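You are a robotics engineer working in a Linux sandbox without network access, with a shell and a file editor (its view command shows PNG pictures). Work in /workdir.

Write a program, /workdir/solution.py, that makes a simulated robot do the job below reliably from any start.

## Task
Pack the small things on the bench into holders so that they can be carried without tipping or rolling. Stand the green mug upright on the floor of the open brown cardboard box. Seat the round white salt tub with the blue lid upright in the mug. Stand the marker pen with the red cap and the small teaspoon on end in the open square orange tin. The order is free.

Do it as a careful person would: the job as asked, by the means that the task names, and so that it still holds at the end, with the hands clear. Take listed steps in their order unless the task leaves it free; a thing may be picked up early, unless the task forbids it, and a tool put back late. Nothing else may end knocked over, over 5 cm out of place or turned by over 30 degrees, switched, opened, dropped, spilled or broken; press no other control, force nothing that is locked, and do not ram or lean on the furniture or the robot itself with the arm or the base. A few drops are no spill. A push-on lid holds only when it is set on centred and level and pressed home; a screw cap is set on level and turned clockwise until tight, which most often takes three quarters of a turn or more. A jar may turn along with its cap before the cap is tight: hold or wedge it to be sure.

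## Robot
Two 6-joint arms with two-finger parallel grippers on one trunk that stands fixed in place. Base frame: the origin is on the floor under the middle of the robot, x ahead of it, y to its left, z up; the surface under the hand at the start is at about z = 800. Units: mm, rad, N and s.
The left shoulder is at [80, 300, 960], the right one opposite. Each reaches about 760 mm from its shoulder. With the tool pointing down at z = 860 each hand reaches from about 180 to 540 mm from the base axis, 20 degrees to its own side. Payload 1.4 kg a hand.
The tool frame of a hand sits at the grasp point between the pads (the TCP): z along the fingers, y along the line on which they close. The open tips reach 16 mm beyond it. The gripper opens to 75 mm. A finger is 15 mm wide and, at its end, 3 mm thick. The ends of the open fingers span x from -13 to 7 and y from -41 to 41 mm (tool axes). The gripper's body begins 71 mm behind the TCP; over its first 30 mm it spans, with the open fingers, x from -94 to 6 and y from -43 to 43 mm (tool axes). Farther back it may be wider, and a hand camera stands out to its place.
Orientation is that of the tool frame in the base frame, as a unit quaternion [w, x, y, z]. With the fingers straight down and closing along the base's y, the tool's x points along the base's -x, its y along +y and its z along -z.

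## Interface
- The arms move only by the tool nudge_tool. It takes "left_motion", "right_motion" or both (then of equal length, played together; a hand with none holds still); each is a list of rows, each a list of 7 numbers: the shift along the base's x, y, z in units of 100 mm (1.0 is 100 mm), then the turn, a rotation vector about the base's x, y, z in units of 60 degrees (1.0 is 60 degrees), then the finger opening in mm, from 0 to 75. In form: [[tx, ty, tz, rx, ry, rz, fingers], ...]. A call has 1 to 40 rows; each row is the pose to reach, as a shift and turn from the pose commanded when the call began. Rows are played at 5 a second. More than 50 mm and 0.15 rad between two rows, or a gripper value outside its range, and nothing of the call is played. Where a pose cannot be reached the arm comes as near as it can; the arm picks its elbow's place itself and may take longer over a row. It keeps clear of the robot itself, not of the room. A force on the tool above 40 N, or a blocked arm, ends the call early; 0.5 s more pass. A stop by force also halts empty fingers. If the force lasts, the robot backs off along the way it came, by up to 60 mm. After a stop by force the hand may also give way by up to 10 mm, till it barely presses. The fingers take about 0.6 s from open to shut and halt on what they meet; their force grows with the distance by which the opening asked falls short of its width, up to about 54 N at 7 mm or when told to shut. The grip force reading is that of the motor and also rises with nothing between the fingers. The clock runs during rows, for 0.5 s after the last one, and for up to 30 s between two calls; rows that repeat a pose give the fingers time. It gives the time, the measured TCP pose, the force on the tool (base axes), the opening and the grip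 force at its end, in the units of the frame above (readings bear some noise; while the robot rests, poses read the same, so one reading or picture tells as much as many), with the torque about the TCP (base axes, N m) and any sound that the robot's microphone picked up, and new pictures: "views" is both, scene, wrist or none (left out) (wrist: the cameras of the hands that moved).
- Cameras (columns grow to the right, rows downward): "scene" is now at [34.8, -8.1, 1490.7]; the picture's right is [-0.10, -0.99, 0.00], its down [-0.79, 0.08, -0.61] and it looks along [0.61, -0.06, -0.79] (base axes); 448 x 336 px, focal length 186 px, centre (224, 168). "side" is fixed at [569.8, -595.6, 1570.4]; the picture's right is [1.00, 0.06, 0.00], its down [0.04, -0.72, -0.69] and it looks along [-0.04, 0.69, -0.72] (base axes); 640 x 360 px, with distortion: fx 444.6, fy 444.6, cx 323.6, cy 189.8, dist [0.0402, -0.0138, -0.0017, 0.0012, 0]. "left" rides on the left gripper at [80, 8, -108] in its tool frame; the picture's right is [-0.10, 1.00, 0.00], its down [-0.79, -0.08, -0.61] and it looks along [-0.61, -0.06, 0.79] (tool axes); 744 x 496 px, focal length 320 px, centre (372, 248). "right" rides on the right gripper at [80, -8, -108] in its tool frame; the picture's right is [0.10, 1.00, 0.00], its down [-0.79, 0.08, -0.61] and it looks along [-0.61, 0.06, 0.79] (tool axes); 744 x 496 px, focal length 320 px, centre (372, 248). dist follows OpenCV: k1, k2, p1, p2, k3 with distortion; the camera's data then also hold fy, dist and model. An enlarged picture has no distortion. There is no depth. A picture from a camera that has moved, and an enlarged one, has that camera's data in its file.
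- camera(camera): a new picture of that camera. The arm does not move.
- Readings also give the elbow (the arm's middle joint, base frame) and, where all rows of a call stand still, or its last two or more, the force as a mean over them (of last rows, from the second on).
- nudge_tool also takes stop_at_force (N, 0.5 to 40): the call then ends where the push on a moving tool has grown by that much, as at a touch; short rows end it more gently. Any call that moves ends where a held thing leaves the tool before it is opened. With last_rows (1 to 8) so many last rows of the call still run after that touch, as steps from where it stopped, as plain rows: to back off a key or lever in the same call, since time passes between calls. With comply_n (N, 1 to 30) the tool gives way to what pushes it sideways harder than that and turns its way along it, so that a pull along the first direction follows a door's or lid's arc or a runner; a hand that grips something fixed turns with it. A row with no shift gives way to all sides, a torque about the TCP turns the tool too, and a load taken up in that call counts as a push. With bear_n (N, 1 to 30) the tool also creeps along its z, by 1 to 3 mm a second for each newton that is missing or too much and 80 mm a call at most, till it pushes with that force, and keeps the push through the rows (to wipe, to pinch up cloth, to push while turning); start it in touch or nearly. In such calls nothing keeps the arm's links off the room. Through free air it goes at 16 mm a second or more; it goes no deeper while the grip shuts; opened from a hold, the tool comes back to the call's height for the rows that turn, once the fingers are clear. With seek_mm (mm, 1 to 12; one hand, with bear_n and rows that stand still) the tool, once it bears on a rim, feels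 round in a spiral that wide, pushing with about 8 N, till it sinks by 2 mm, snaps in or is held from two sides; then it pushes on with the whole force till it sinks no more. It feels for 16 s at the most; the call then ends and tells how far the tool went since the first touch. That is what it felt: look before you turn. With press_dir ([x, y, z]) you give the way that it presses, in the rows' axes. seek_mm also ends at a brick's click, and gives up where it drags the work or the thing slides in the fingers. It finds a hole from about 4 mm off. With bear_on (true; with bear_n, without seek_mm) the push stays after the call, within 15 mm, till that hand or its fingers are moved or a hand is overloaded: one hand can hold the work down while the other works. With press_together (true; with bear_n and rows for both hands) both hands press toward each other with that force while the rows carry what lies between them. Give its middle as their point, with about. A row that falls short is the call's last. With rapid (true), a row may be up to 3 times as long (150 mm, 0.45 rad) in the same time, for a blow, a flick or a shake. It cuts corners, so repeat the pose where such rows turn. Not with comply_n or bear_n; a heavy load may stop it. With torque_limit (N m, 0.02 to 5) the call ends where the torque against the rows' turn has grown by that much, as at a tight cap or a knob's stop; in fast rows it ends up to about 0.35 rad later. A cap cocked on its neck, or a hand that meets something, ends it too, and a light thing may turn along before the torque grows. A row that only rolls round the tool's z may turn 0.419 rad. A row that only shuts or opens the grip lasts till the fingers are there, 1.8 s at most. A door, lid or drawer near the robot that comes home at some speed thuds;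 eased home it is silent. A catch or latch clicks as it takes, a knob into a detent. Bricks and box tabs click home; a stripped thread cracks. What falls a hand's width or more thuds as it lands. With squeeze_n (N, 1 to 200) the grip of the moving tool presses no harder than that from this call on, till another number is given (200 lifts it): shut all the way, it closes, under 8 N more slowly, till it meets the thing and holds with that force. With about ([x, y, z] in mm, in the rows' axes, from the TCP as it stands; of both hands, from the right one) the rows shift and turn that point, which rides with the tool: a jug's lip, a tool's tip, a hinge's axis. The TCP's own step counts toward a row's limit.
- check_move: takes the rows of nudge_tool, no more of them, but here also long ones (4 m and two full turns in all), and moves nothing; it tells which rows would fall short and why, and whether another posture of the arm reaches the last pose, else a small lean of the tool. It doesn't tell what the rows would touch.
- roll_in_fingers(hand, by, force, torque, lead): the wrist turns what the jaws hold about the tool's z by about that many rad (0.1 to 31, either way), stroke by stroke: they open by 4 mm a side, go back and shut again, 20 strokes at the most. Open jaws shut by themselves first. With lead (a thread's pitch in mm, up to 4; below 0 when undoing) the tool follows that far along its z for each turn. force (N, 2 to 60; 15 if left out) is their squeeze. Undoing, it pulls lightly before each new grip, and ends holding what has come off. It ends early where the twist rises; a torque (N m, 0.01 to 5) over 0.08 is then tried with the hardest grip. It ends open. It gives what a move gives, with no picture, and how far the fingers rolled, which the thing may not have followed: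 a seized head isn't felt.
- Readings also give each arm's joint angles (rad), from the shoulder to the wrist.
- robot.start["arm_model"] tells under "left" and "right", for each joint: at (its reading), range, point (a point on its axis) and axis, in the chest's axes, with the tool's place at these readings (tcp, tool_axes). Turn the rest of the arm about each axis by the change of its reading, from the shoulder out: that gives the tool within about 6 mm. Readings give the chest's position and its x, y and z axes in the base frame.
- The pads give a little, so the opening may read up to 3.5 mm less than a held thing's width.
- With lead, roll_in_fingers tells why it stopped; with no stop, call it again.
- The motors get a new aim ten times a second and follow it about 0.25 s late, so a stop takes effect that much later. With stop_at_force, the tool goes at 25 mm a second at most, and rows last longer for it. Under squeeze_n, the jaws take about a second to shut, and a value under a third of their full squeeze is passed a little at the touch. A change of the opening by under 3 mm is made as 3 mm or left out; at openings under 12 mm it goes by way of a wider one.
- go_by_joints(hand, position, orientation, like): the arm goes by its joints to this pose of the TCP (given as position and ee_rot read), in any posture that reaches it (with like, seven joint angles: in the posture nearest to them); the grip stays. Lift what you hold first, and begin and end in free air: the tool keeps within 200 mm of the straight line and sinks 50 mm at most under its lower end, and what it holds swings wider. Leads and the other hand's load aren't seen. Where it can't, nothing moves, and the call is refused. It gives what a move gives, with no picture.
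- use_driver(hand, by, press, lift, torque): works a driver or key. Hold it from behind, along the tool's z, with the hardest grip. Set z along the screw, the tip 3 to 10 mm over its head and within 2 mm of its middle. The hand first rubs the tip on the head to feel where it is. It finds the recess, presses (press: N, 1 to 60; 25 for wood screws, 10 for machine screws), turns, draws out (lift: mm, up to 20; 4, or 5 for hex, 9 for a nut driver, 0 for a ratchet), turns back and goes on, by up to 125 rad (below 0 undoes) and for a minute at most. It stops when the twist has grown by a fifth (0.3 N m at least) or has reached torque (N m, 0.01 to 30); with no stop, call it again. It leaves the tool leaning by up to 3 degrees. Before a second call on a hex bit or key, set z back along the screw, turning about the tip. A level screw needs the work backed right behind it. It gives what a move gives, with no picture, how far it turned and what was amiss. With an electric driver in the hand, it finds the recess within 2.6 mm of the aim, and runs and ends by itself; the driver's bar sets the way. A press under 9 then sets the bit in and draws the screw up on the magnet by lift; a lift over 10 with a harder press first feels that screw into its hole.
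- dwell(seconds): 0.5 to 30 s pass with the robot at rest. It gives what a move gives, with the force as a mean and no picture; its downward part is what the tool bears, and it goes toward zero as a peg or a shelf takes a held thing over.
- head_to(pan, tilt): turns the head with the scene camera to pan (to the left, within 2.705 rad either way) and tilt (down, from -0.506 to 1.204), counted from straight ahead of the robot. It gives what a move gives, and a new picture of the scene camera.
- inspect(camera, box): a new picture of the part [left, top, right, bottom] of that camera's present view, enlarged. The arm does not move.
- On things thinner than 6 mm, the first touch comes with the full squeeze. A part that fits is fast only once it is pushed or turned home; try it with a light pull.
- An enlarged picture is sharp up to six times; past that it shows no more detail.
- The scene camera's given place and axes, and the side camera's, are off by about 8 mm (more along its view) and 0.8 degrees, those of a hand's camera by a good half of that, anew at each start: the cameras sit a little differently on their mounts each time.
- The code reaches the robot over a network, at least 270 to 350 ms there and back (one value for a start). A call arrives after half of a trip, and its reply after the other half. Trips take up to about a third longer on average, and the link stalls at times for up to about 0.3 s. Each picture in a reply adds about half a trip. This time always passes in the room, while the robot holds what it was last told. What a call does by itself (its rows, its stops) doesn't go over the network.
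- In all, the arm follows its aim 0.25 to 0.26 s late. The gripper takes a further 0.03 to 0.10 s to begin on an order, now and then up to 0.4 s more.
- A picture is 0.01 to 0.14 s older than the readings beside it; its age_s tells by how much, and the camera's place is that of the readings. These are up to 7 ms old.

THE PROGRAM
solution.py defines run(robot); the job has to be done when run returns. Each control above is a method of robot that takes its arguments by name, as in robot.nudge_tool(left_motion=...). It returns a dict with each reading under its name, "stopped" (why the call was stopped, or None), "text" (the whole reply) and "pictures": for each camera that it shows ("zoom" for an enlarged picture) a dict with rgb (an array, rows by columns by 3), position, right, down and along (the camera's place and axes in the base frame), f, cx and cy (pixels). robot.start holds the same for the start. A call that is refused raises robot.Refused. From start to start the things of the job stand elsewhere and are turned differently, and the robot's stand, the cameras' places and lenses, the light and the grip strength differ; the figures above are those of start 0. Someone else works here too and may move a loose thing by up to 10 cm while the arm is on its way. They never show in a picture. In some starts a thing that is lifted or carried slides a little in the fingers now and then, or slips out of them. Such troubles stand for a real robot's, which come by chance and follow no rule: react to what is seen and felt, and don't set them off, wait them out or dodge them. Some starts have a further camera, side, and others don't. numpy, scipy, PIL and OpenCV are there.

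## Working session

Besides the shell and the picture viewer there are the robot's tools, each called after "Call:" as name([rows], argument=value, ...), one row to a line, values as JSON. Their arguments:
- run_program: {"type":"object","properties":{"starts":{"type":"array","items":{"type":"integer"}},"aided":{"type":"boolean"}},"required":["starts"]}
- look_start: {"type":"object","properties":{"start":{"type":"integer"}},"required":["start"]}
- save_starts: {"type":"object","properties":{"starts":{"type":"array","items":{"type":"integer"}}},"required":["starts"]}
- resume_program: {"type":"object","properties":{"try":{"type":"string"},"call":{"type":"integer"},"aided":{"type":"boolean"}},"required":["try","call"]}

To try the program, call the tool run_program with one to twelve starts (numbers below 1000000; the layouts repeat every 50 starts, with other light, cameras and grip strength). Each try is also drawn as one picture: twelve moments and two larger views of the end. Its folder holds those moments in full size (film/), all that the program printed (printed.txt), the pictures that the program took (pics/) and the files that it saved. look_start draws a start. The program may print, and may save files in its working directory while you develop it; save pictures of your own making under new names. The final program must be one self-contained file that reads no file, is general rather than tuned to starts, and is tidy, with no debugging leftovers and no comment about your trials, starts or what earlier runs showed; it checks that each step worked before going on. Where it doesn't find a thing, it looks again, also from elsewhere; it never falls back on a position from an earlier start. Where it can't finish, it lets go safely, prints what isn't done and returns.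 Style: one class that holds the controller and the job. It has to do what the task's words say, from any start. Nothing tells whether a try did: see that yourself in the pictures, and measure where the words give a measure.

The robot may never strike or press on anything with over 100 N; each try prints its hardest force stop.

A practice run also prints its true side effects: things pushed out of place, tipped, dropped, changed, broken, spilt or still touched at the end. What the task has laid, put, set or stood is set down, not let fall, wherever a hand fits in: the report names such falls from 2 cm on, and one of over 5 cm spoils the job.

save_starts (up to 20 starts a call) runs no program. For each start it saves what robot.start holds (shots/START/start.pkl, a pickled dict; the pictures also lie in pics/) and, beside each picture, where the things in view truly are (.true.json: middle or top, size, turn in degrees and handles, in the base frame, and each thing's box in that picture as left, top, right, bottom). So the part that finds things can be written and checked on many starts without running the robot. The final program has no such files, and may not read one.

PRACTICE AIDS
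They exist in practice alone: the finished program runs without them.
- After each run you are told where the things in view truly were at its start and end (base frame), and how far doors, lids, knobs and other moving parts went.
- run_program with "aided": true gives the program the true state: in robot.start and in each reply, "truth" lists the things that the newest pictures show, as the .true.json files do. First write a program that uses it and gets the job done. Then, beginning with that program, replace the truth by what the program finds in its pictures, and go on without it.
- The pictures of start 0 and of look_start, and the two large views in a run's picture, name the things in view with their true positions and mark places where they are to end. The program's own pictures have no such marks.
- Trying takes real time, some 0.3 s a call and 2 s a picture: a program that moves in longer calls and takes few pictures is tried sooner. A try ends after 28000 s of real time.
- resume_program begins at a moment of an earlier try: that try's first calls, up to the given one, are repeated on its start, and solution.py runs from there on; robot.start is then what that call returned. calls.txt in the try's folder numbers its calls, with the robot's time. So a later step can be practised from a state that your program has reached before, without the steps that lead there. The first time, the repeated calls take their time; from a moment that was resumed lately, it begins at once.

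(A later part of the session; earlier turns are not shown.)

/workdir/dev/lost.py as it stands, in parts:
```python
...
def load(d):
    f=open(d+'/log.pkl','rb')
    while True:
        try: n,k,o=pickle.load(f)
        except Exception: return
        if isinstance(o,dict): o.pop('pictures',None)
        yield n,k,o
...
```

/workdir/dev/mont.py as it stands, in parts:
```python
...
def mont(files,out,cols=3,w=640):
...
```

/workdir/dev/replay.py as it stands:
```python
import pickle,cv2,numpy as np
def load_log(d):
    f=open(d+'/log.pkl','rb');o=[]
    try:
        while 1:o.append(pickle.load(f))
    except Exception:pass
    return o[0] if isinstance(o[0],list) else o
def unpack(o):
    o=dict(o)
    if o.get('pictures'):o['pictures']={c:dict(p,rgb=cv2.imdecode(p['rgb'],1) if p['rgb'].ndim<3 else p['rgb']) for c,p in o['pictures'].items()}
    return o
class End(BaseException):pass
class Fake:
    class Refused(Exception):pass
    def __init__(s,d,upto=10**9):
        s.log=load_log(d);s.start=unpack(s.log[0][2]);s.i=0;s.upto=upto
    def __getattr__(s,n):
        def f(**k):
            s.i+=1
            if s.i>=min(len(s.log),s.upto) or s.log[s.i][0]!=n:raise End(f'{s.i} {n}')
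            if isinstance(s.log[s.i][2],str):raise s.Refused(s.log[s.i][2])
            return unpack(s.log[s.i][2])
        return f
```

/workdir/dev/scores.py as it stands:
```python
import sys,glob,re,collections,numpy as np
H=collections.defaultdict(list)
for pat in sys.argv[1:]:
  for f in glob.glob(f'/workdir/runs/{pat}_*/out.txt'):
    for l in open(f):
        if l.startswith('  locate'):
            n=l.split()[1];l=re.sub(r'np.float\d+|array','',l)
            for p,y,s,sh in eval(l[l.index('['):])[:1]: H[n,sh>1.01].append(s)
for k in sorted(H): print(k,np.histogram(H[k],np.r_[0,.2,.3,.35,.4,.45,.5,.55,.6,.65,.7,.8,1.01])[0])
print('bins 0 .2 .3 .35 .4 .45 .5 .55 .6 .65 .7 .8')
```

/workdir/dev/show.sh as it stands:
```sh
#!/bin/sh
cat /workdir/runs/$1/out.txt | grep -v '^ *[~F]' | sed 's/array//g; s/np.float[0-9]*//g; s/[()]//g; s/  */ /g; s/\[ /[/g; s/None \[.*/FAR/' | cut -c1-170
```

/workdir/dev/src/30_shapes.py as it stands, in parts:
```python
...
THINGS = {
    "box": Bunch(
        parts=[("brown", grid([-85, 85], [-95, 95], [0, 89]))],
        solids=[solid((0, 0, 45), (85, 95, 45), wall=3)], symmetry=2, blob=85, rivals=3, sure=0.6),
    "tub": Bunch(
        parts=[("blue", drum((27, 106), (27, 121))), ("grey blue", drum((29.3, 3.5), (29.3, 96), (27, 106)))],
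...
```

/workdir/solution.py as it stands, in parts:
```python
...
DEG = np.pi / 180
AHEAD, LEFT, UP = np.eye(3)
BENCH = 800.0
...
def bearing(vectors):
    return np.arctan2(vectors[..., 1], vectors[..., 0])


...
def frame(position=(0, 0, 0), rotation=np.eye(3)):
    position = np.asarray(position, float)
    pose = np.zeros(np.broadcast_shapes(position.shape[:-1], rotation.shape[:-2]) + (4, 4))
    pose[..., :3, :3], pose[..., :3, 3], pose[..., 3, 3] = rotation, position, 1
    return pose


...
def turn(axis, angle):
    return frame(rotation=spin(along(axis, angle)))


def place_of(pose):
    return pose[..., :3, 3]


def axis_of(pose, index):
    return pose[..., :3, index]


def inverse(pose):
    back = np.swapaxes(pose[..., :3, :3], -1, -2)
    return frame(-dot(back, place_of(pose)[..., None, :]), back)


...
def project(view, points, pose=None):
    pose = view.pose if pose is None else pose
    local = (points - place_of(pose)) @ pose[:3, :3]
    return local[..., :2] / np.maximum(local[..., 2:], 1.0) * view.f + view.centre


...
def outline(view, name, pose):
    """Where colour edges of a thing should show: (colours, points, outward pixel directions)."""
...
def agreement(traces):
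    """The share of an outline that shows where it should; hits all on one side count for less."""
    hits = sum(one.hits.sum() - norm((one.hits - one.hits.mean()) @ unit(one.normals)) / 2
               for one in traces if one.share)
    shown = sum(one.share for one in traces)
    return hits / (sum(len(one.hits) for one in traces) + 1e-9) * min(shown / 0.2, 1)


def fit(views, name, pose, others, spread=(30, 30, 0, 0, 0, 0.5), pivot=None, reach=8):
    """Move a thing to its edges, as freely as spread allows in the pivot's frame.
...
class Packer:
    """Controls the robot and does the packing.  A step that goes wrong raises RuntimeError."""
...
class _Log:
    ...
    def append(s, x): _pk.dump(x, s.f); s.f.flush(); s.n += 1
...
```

```bash
cd /workdir/dev && cat mont.py; ls /workdir/runs/030_start120/ | grep 'v03[23]'; ls /workdir/runs/030_start131/ | grep 'v03[23]'; ./show.sh 030_start103 | grep -e spoon -e 'take look' | grep -B14 -A18 'call 411' | cut -c1-130
```

```text
import cv2,numpy as np,sys
def mont(files,out,cols=3,w=640):
    ims=[]
    for f in files:
        im=cv2.imread(f) if isinstance(f,str) else f
        if im is None: continue
        im=cv2.resize(im,(w,int(im.shape[0]*w/im.shape[1])),interpolation=cv2.INTER_CUBIC if w>im.shape[1] else cv2.INTER_AREA)
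        if isinstance(f,str): cv2.putText(im,f[-38:],(3,12),0,0.4,(0,255,255),1)
        ims.append(im)
    h=max(i.shape[0] for i in ims)
    ims=[np.pad(i,((0,h-i.shape[0]),(0,0),(0,0))) for i in ims]
    while len(ims)%cols: ims.append(np.zeros_like(ims[0]))
    cv2.imwrite(out,np.vstack([np.hstack(ims[i:i+cols]) for i in range(0,len(ims),cols)]))
if __name__=='__main__':
    mont(sys.argv[4:],sys.argv[1],int(sys.argv[2]),int(sys.argv[3]))
v0328_take_left.jpg
v0334_take_left.jpg
v0323_take_left.jpg
v0329_take_left.jpg
 take look [-0.2 0.1 -0. 0. 0. -0. ] 1.0 0.91 0.7
 take look [0.3 -0.8 0.1 0. 0. -0.2] 0.95 0.84 0.7
 take look [-0.2 0.3 -0. 0. 0. -0.2] 0.96 0.84 0.7
 locate spoon [[509.6, -192.2, 800. ], -11, 0.55, 2.82, [328., 87., 800.], 94, 0.33, 2.78]
 locate spoon [[513.9, -193. , 810. ], -11, 0.65, 2.8, [509.6, -192.2, 800. ], -11, 0.55, 2.82]
 locate spoon [[538.4, -158.9, 800. ], -66, 0.3, 1.78, [535.4, -152.2, 810. ], -62, 0.26, 1.84]
 locate spoon [[513.8, -193. , 810. ], -12, 0.63, 2.8, [510.1, -192.3, 800. ], -11, 0.55, 2.82]
 locate spoon [[976.1, 180.8, 800. ], 171, 0.15, 1.0, [808.9, 350.1, 800. ], -177, 0.11, 0.11]
 locate spoon [[813.3, 346.4, 810. ], -173, 0.26, 0.17, [976.1, 180.8, 800. ], 171, 0.15, 1.0]
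 locate spoon [[608.5, -173.1, 800. ], -158, 0.35, 0.18, [734.1, -236.5, 800. ], -67, 0.26, 0.75]
 locate spoon [[611.2, -174.9, 810. ], -150, 0.39, 0.18, [608.5, -173.1, 800. ], -158, 0.35, 0.18]
 locate spoon [[723.8, 486.8, 800. ], -152, 0.27, 0.27, [977.4, 184.5, 800. ], 171, 0.2, 1.0]
 locate spoon [[723.8, 486.8, 800. ], -152, 0.27, 0.27, [924.2, 528.6, 810. ], 100, 0.22, 1.0]
 locate spoon [[567.2, -187. , 800. ], 12, 0.83, 0.2, [913., -386., 800.], 1, 0.22, 0.9]
MOVE spoon right 17.8 relay [-23.3 0. 17.4] 12/28/0 call 411
 take look [0.3 -4.4 -0.1 0. 0. -1.2] 0.09 0.19 1.0
Trouble: the spoon is not where it was.
 locate spoon [[587.5, -195.9, 800. ], -2, 0.18, 2.25]
 locate spoon [[587.2, -196.2, 800. ], -3, 0.19, 2.26]
 locate spoon [[509.1, -192.1, 800. ], -11, 0.56, 2.69, [328.4, 87.2, 800. ], 94, 0.32, 2.87]
 locate spoon [[513.9, -192.9, 810. ], -11, 0.66, 2.79, [509.1, -192.1, 800. ], -11, 0.56, 2.69]
MOVE spoon right 26.3 [-59.6 0. -9.7] -11/42/-0 call 440
 take look [2.9 1.3 -0.1 0. -0. -1.4] 0.8 0.79 1.0
 take look [2.5 -1.7 0.1 -0. -0. 0.6] 0.76 0.79 1.0
 take look [1.8 -0.7 0.6 0. 0. 0.9] 0.52 0.73 1.0
 take look [1.9 3.2 0.6 -0. 0. -4.2] 0.39 0.61 1.0
Trouble: the spoon is not where it was.
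 locate spoon [[514.2, -193. , 810. ], -11, 0.64, 2.79]
 locate spoon [[513.9, -193.1, 810. ], -11, 0.64, 2.79]
 locate spoon [[508.7, -192.1, 800. ], -11, 0.5, 2.79, [328.2, 87.1, 800. ], 94, 0.32, 2.87]
 locate spoon [[513.9, -193. , 810. ], -11, 0.64, 2.8, [508.7, -192.1, 800. ], -11, 0.5, 2.79]
 locate spoon [[637.8, -628.8, 810. ], 84, 0.44, 2.0, [534.3, -152.3, 810. ], -62, 0.25, 1.98]
 locate spoon [[514.1, -193.1, 810. ], -12, 0.64, 2.79, [509.2, -192.3, 800. ], -11, 0.51, 2.79]
```

View /workdir/runs/030_start120/v0484_take_right.jpg

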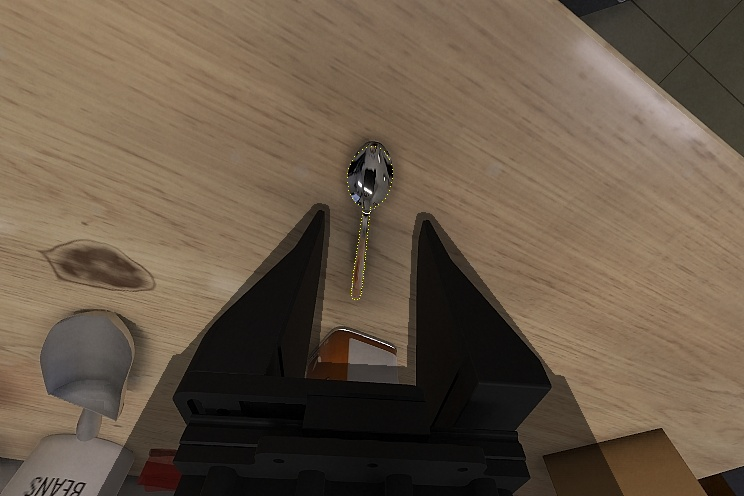

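View /workdir/runs/030_start103/v0459_take_right.jpg

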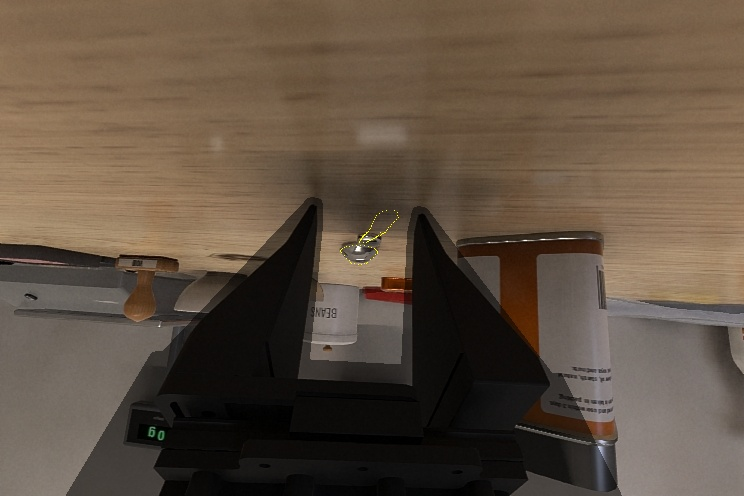

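```bash
cd /workdir/dev && R=/workdir/runs && python3 - <<'E'
import cv2,numpy as np
from mont import mont
R='/workdir/runs/'
def crop(f,x,y,w,h):
    return cv2.imread(R+f)[y:y+h,x:x+w]
for f in ('v0440_survey_right','v0440_survey_scene','v0440_survey_left'): print(cv2.imread(R+'030_start103/'+f+'.jpg').shape)
mont([crop('030_start103/v0442_take_right.jpg',222,80,300,240),crop('030_start103/v0449_take_right.jpg',222,80,300,240),crop('030_start103/v0453_take_right.jpg',222,80,300,240),
 R+'030_start103/v0413_take_right.jpg',R+'030_start120/v0334_take_left.jpg',R+'030_start131/v0329_take_left.jpg'],'/tmp/m.jpg',3,600)
E
```

```text
(496, 1458, 3)
(981, 2168, 3)
(496, 1458, 3)
```

View /tmp/m.jpg

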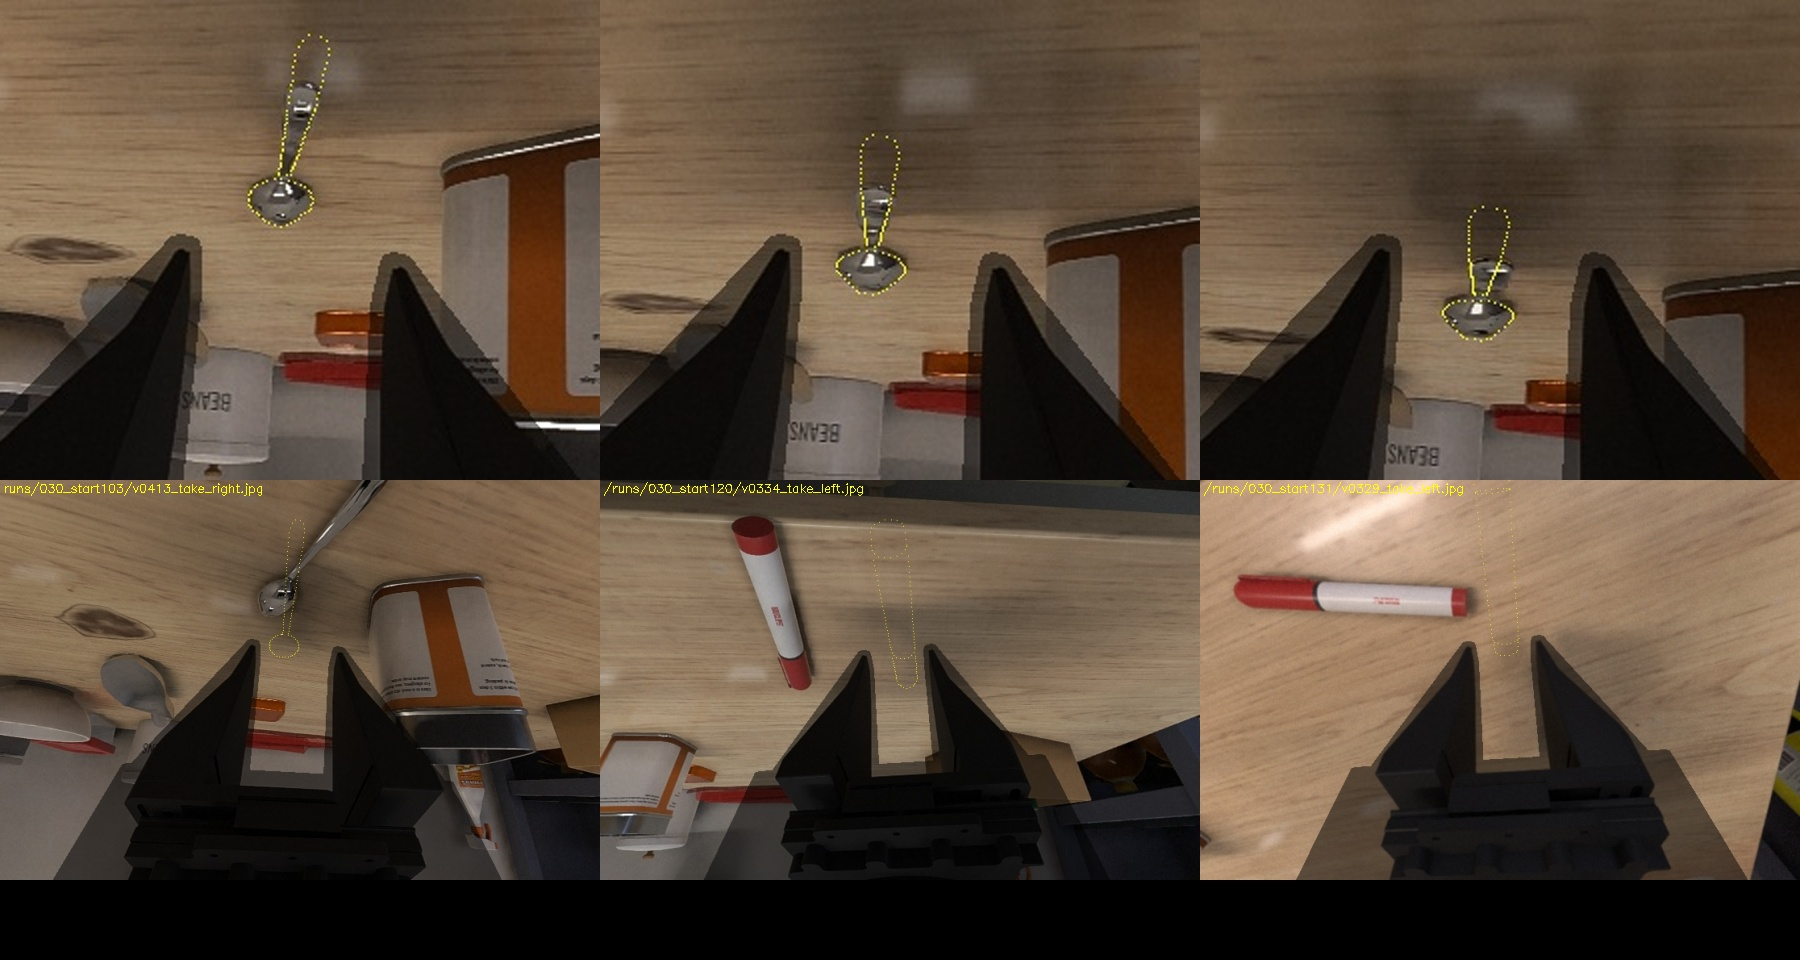

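```bash
cd /workdir/dev && cat cap.py captest.py; ls /tmp/*.pkl caps 2>/dev/null | head
```

```text
import sys,importlib.util,io,contextlib,os
from replay import *
for a in sys.argv[1:]:
    run,at=a.split(':');d='/workdir/runs/'+run
    spec=importlib.util.spec_from_file_location('s',d+'/solution.py');S=importlib.util.module_from_spec(spec);spec.loader.exec_module(S)
    r=Fake(d); S.Packer.dump=lambda *a,**k:None
    f=S.Packer.locate
    def g(self,names,views,thorough=True):
        if r.i>=int(at) and thorough:
            pickle.dump(([dict(camera=v.camera,rgb=v.rgb.astype(np.uint8),seen=v.seen.astype(np.uint8),pose=v.pose,f=v.f,centre=v.centre,wood=v.wood,doubt=v.doubt) for v in views],self.poses,list(names)),open(f'/tmp/cap_{run}_{at}.pkl','wb'));raise End('ok')
        return f(self,names,views,thorough)
    S.Packer.locate=g
    with contextlib.redirect_stdout(io.StringIO()):
        try: S.Packer(r).run()
        except End as e: print(a,e,r.i,file=sys.stderr)
import sys,glob,pickle,time;sys.path.insert(0,'/workdir')
from solution import *
np.set_printoptions(precision=0,suppress=True);ims=[]
for f in sorted(glob.glob(f'/tmp/cap_{sys.argv[1]}*.pkl')):
    vs,poses,names=pickle.load(open(f,'rb'))
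    vs=[Bunch(**{**v,'colours':{},'rgb':v['rgb'].astype(np.float32),'seen':v['seen'].astype(np.float32)}) for v in vs]
    j=Packer.__new__(Packer);j.poses=poses;t=time.time();print(f,j.locate(names,vs),round(time.time()-t))
    for n in names:
        if n not in j.poses or j.poses[n][2,2]>0.9: continue
        v=vs[0];im=np.ascontiguousarray(v.rgb.astype(np.uint8)[...,::-1]);P=project(v,np.concatenate([p for _,p,_ in outline(v,n,j.poses[n])]))
        for q in P:cv2.circle(im,tuple(q.round().astype(int).tolist()),1,(0,255,255),-1)
        ims.append(cv2.getRectSubPix(im,(270,250),tuple(P.mean(0))))
cv2.imwrite('/tmp/a.png',np.hstack(ims))
/tmp/F.pkl
/tmp/cap_026_start59_110.pkl
/tmp/cap_026_start62_110.pkl
/tmp/cap_026_start68_110.pkl
/tmp/cap_026_start69_100.pkl
/tmp/cap_026_start76_100.pkl
```

```bash
cd /workdir/dev && cat > capd.py <<'E'
# capture the views of dump calls: capd.py RUN from to
import sys,importlib.util,io,contextlib,os
from replay import *
run,a,b=sys.argv[1],int(sys.argv[2]),int(sys.argv[3]);d='/workdir/runs/'+run
spec=importlib.util.spec_from_file_location('s',d+'/solution.py');S=importlib.util.module_from_spec(spec);spec.loader.exec_module(S)
r=Fake(d,b+1);out=[]
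def dump(self,views,tag,poses=None):
    if r.i>=a: out.append((r.i+1,tag,[dict(camera=v.camera,rgb=v.rgb.astype(np.uint8),seen=v.seen.astype(np.uint8),pose=v.pose,f=v.f,centre=v.centre,wood=v.wood,doubt=v.doubt) for v in views],{**self.poses,**(poses or {})}))
S.Packer.dump=dump
with contextlib.redirect_stdout(io.StringIO()):
    try: S.Packer(r).run()
    except End as e: print(e,r.i,file=sys.stderr)
pickle.dump(out,open(f'/tmp/capd_{run}.pkl','wb'));print([(o[0],o[1]) for o in out])
E
(time python3 capd.py 030_start103 300 545) 2>&1 | tail -6 & (python3 capd.py 030_start120 480 590; ) ; wait
```

```text
[(484, 'take'), (497, 'take'), (510, 'take'), (516, 'take'), (529, 'take'), (542, 'take'), (555, 'take'), (568, 'take'), (581, 'take')]
546 inspect 546
[(304, 'survey'), (306, 'take'), (312, 'take'), (317, 'take'), (324, 'take'), (329, 'held'), (352, 'survey'), (354, 'take'), (360, 'take'), (368, 'take'), (374, 'take'), (379, 'held'), (402, 'survey'), (413, 'take'), (440, 'survey'), (442, 'take'), (449, 'take'), (453, 'take'), (459, 'take'), (489, 'survey'), (500, 'take'), (527, 'survey'), (538, 'take')]

real	2m29.105s
user	2m27.275s
sys	0m2.036s591 inspect 591
```

```bash
cd /workdir/dev && cat > /tmp/t1.py <<'E'
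import sys,pickle;sys.path.insert(0,'/workdir');sys.path.insert(0,'/workdir/dev')
from solution import *
from mont import mont
np.set_printoptions(precision=1,suppress=True,linewidth=200)
def V(v): return Bunch(**{**v,'colours':{},'rgb':v['rgb'].astype(np.float32),'seen':v['seen'].astype(np.float32)})
def draw(v,n,p,size=None):
    P=project(v,np.concatenate([q for _,q,_ in outline(v,n,p)]));c=(P.min(0)+P.max(0))/2;s=size or max(np.ptp(P,axis=0).max()*1.3,60);k=480/s
    im=cv2.warpAffine(np.ascontiguousarray(v.rgb.astype(np.uint8)[...,::-1]),np.array([[k,0,240-k*c[0]],[0,k,240-k*c[1]]]),(480,480),flags=cv2.INTER_CUBIC)
    for q in (P-c)*k+240: cv2.circle(im,tuple(q.round().astype(int).tolist()),1,(0,255,255),-1)
    return im
if __name__=='__main__':
  C={c[0]:c for c in pickle.load(open('/tmp/capd_030_start103.pkl','rb'))}
  views=[V(v) for k in (440,442,449,413,500,538) for v in C[k][2]]
  poses=C[440][3];p=poses.pop('spoon')
  p=frame(place_of(p))@turn(UP,bearing(axis_of(p,0)))@frame(4*UP)@turn(LEFT,2*DEG)@turn(AHEAD,np.pi)
  for i in range(3):
    m=fit(views,'spoon',p,poses,spread=(20,20,10,0.2,0.2,0.2),reach=8);p=m.pose
    loc=inverse(frame(place_of(p)*[1,1,0]+BENCH*UP)@turn(UP,bearing(axis_of(p,0))))@p
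    print(place_of(p),bearing(axis_of(p,0))/DEG,np.arcsin(loc[2,0])/DEG,np.arcsin(loc[2,1])/DEG,round(m.score,2),round(m.filled,2),[round(agreement([t]),2) for t in m.traces])
  mont([draw(v,'spoon',p) for v in m.views],'/tmp/m.jpg',4,480)
E
python3 /tmp/t1.py
```

```text
[ 516.4 -192.   815.2] -11.229622105399319 -2.9468495408918813 4.356081337081555 0.91 0.79 [np.float64(0.95), np.float64(0.2), np.float64(0.94), np.float64(0.94), np.float64(0.95), np.float64(0.94), np.float64(0.73), np.float64(0.97)]
[ 516.4 -192.   815.2] -11.157234651282206 -2.943327269301654 5.031758204782934 0.91 0.79 [np.float64(0.95), np.float64(0.2), np.float64(0.94), np.float64(0.94), np.float64(0.95), np.float64(0.94), np.float64(0.74), np.float64(0.97)]
[ 516.4 -191.9  815.2] -11.120920045122439 -2.9605412420092008 5.298344230646579 0.91 0.79 [np.float64(0.95), np.float64(0.2), np.float64(0.94), np.float64(0.94), np.float64(0.95), np.float64(0.94), np.float64(0.75), np.float64(0.97)]
```

View /tmp/m.jpg

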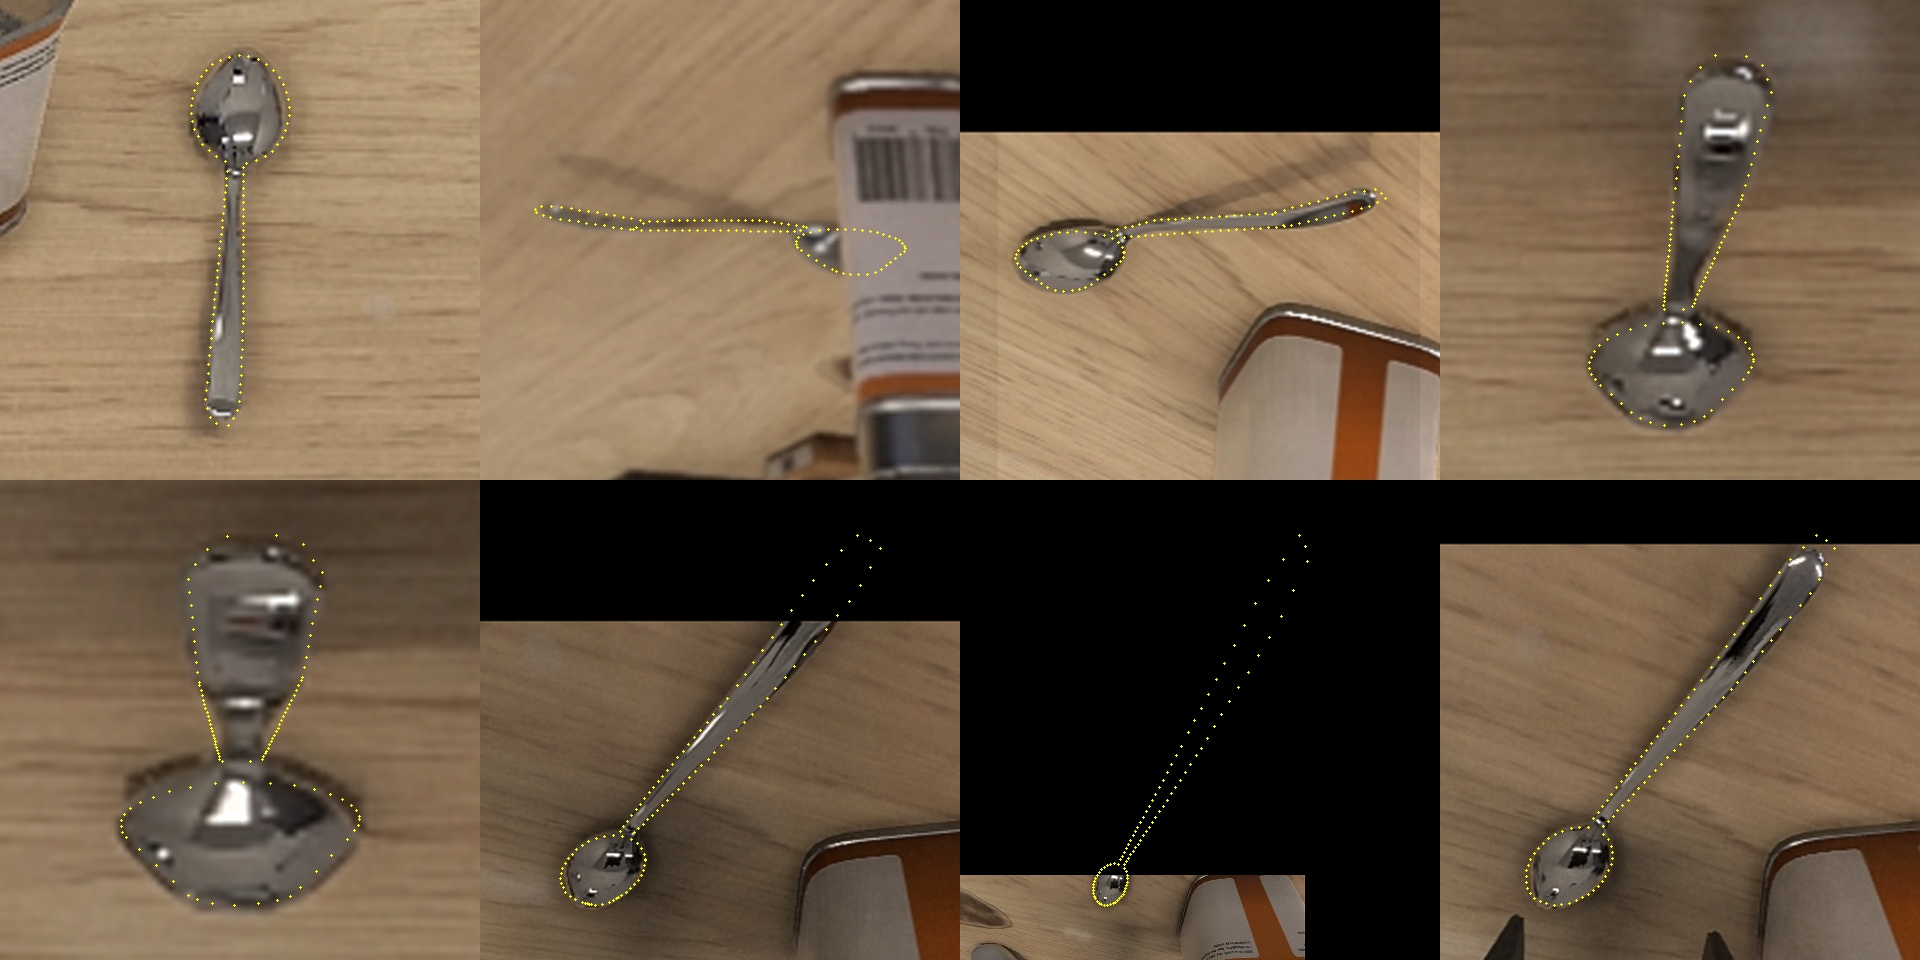

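```bash
cd /workdir/dev && cat > takes.py <<'E'
import sys,glob,re,collections,numpy as np
T=collections.defaultdict(list);H=collections.defaultdict(list);O=collections.defaultdict(list)
for r in sys.argv[1:]:
  for d in sorted(glob.glob(f'/workdir/runs/{r}_*')):
    try: L=open(d+'/out.txt').read().split('\n')
    except Exception: continue
    for l in L:
        l=re.sub(r'np.float\d*','',l)
        if l.startswith('MOVE'): n=l.replace(' lay','').split()[1]
        if l.startswith('TOW'): n='mug'
        v=re.findall(r'-?\d+\.\d*',l.split(']',1)[-1])
        if 'take look' in l: T[n].append((float(v[0]),float(v[1]),d[-12:].replace('start','')))
        if 'in hand' in l: H[n].append((float(v[1]),float(v[0]),d[-12:].replace('start','')))
        if '  holder' in l: O[n].append((float(v[0]),0,d[-12:].replace('start','')))
for name,D in(('take s/f',T),('hand f/s',H),('holder',O)):
  for n,v in D.items():
    v.sort(key=lambda a:a[0]+a[1] if D is T else a[0]);print(name,n,len(v),' '.join(f'{a}/{b}:{c.split("/")[-1][1:]}' for a,b,c in v[:22 if n=='spoon' else 7]))
E
python3 takes.py 023 024 028 029 030; python3 scores.py 029 030 | cut -c1-400
cat > /tmp/t2.py <<'E'
from t1 import *
C=pickle.load(open('/tmp/capd_030_start120.pkl','rb'))
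for cols in ('grey','grey orange','grey orange card'):
    THINGS['spoon'].parts[1:]=[(cols,p) for _,p in THINGS['spoon'].parts[1:]]
    o=[]
    for k,t,vs,poses in C:
        poses=dict(poses);p=poses.pop('spoon');m=fit([V(vs[0])],'spoon',p,poses,(10,10,3,0,0,.1),reach=12);o.append(f'{m.score:.2f}/{m.filled:.2f}')
    print(cols,o)
E
cd /tmp && python3 t2.py
```

```text
('box', False) [ 0  0  0  0  2  0  0  0  1  1  1 30]
('box', True) [  0   0   0   0   0   0   0   0   0   0   0 135]
('mug', False) [ 0  0  0  0  0  0  0  0  0  0  0 34]
('mug', True) [  0   0   0   0   0   0   0   0   0   0   1 134]
('pen', False) [27  2  1  0  0  1  1  0  4  1  2 30]
('pen', True) [49 19 37  7  0  5  7  1  0  0  0 79]
('spoon', False) [21 21  4  2  3  1  0  1  0  0  0 23]
('spoon', True) [25 24  3  6  5 16 18  6 13  6 19 93]
('tin', False) [ 0  0  0  0  0  0  0  0  0  1  1 15]
('tin', True) [ 0  0  0  0  0  0  0  0  9 18 90 18]
('tub', False) [ 0  0  0  0  0  0  0  0  0  0  0 34]
('tub', True) [  0   0   0   0   0   0   0   0   0   0  28 107]
bins 0 .2 .3 .35 .4 .45 .5 .55 .6 .65 .7 .8
grey ['0.54/0.51', '0.54/0.56', '0.63/0.66', '0.55/0.59', '0.72/0.64', '0.58/0.59', '0.58/0.53', '0.57/0.55', '0.53/0.60']
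grey orange ['0.58/0.56', '0.73/0.70', '0.66/0.68', '0.76/0.71', '0.85/0.75', '0.67/0.66', '0.63/0.58', '0.77/0.70', '0.60/0.66']
grey orange card ['0.72/0.69', '0.90/0.82', '0.79/0.79', '0.81/0.82', '0.87/0.85', '0.82/0.79', '0.81/0.70', '0.87/0.79', '0.80/0.77']Traceback (most recent call last):
  File "/workdir/dev/takes.py", line 9, in <module>
    if l.startswith('MOVE'): n=l.replace(' lay','').split()[1]
                               ~~~~~~~~~~~~~~~~~~~~~~~~~~~~^^^
IndexError: list index out of range
```

```bash
cd /workdir/dev && sed -i "s/if l.startswith('MOVE'): n=/if l.startswith('MOVE') and len(l)>12: n=/" takes.py && python3 takes.py 023 024 028 029 030
```

```text
take s/f mug 280 0.0/0.03:23_12 0.03/0.08:23_9 0.02/0.24:24_21 0.1/0.31:23_13 0.4/1.0:24_17 0.4/1.0:29_30 0.43/0.99:24_19
take s/f tub 176 0.48/0.84:24_17 0.61/0.71:28_59 0.54/0.86:23_14 0.44/1.0:23_14 0.52/0.94:30_107 0.47/1.0:30_105 0.48/1.0:23_14
take s/f pen 169 0.0/0.0:24_27 0.0/0.0:30_120 0.0/0.0:30_131 0.01/0.04:23_8 0.16/0.23:23_11 0.71/0.92:23_20 0.85/0.81:30_39
take s/f spoon 257 0.0/0.0:23_16 0.07/0.1:30_103 0.04/0.16:30_103 0.05/0.17:30_103 0.09/0.16:30_103 0.09/0.19:23_8 0.09/0.19:30_103 0.1/0.2:23_8 0.11/0.21:23_8 0.21/0.24:23_8 0.17/0.32:23_8 0.14/0.43:23_16 0.19/0.39:23_8 0.37/0.35:23_11 0.36/0.37:23_11 0.34/0.56:23_11 0.37/0.55:23_11 0.38/0.54:23_11 0.41/0.56:23_11 0.39/0.61:30_103 0.43/0.58:23_11 0.54/0.52:30_120
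hand f/s mug 116 0.73/0.54:24_23 0.73/0.73:24_26 0.73/0.73:29_29 0.74/0.81:30_107 0.77/0.86:28_69 0.78/0.82:23_20 0.78/0.84:24_17
hand f/s tub 89 0.67/0.08:29_35 0.92/0.46:24_26 0.92/0.94:28_59 0.92/0.0:29_35 0.92/0.39:30_107 0.93/0.48:28_76 0.93/0.47:28_76
hand f/s pen 82 0.85/0.92:30_131 0.86/0.87:30_120 0.88/0.93:24_21 0.88/0.92:24_21 0.89/0.96:23_20 0.9/0.89:23_20 0.9/0.67:30_39
hand f/s spoon 96 0.0/0.0:29_34 0.2/0.57:23_13 0.66/0.91:30_39 0.71/0.84:30_38 0.72/0.86:23_12 0.73/0.85:24_26 0.73/0.85:30_37 0.75/0.87:29_28 0.8/0.89:24_27 0.84/0.95:23_16 0.88/0.94:29_29 0.88/0.92:29_34 0.9/0.97:29_32 0.91/0.99:23_16 0.92/0.95:30_103 0.92/0.82:30_131 0.93/0.91:23_16 0.93/0.86:24_21 0.93/1.0:24_22 0.94/0.98:30_103 0.94/0.96:30_38 0.94/0.97:30_39
holder mug 40 0.47/0:23_10 0.57/0:23_13 0.66/0:30_39 0.68/0:24_23 0.7/0:30_103 0.71/0:29_25 0.73/0:24_17
holder tub 43 0.72/0:23_13 0.72/0:28_76 0.74/0:30_36 0.75/0:24_23 0.75/0:24_24 0.75/0:28_76 0.76/0:30_37
holder pen 37 0.61/0:23_8 0.7/0:29_34 0.72/0:23_16 0.73/0:24_18 0.73/0:24_23 0.73/0:30_120 0.74/0:29_30
holder spoon 31 0.61/0:23_15 0.62/0:30_131 0.63/0:23_11 0.68/0:23_8 0.68/0:30_36 0.69/0:23_14 0.69/0:24_24 0.7/0:23_10 0.7/0:29_33 0.72/0:30_39 0.73/0:24_27 0.74/0:24_23 0.75/0:23_16 0.75/0:29_29 0.75/0:29_34 0.75/0:30_37 0.76/0:29_25 0.76/0:29_30 0.77/0:29_32 0.78/0:24_21 0.79/0:24_19 0.79/0:24_22
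```

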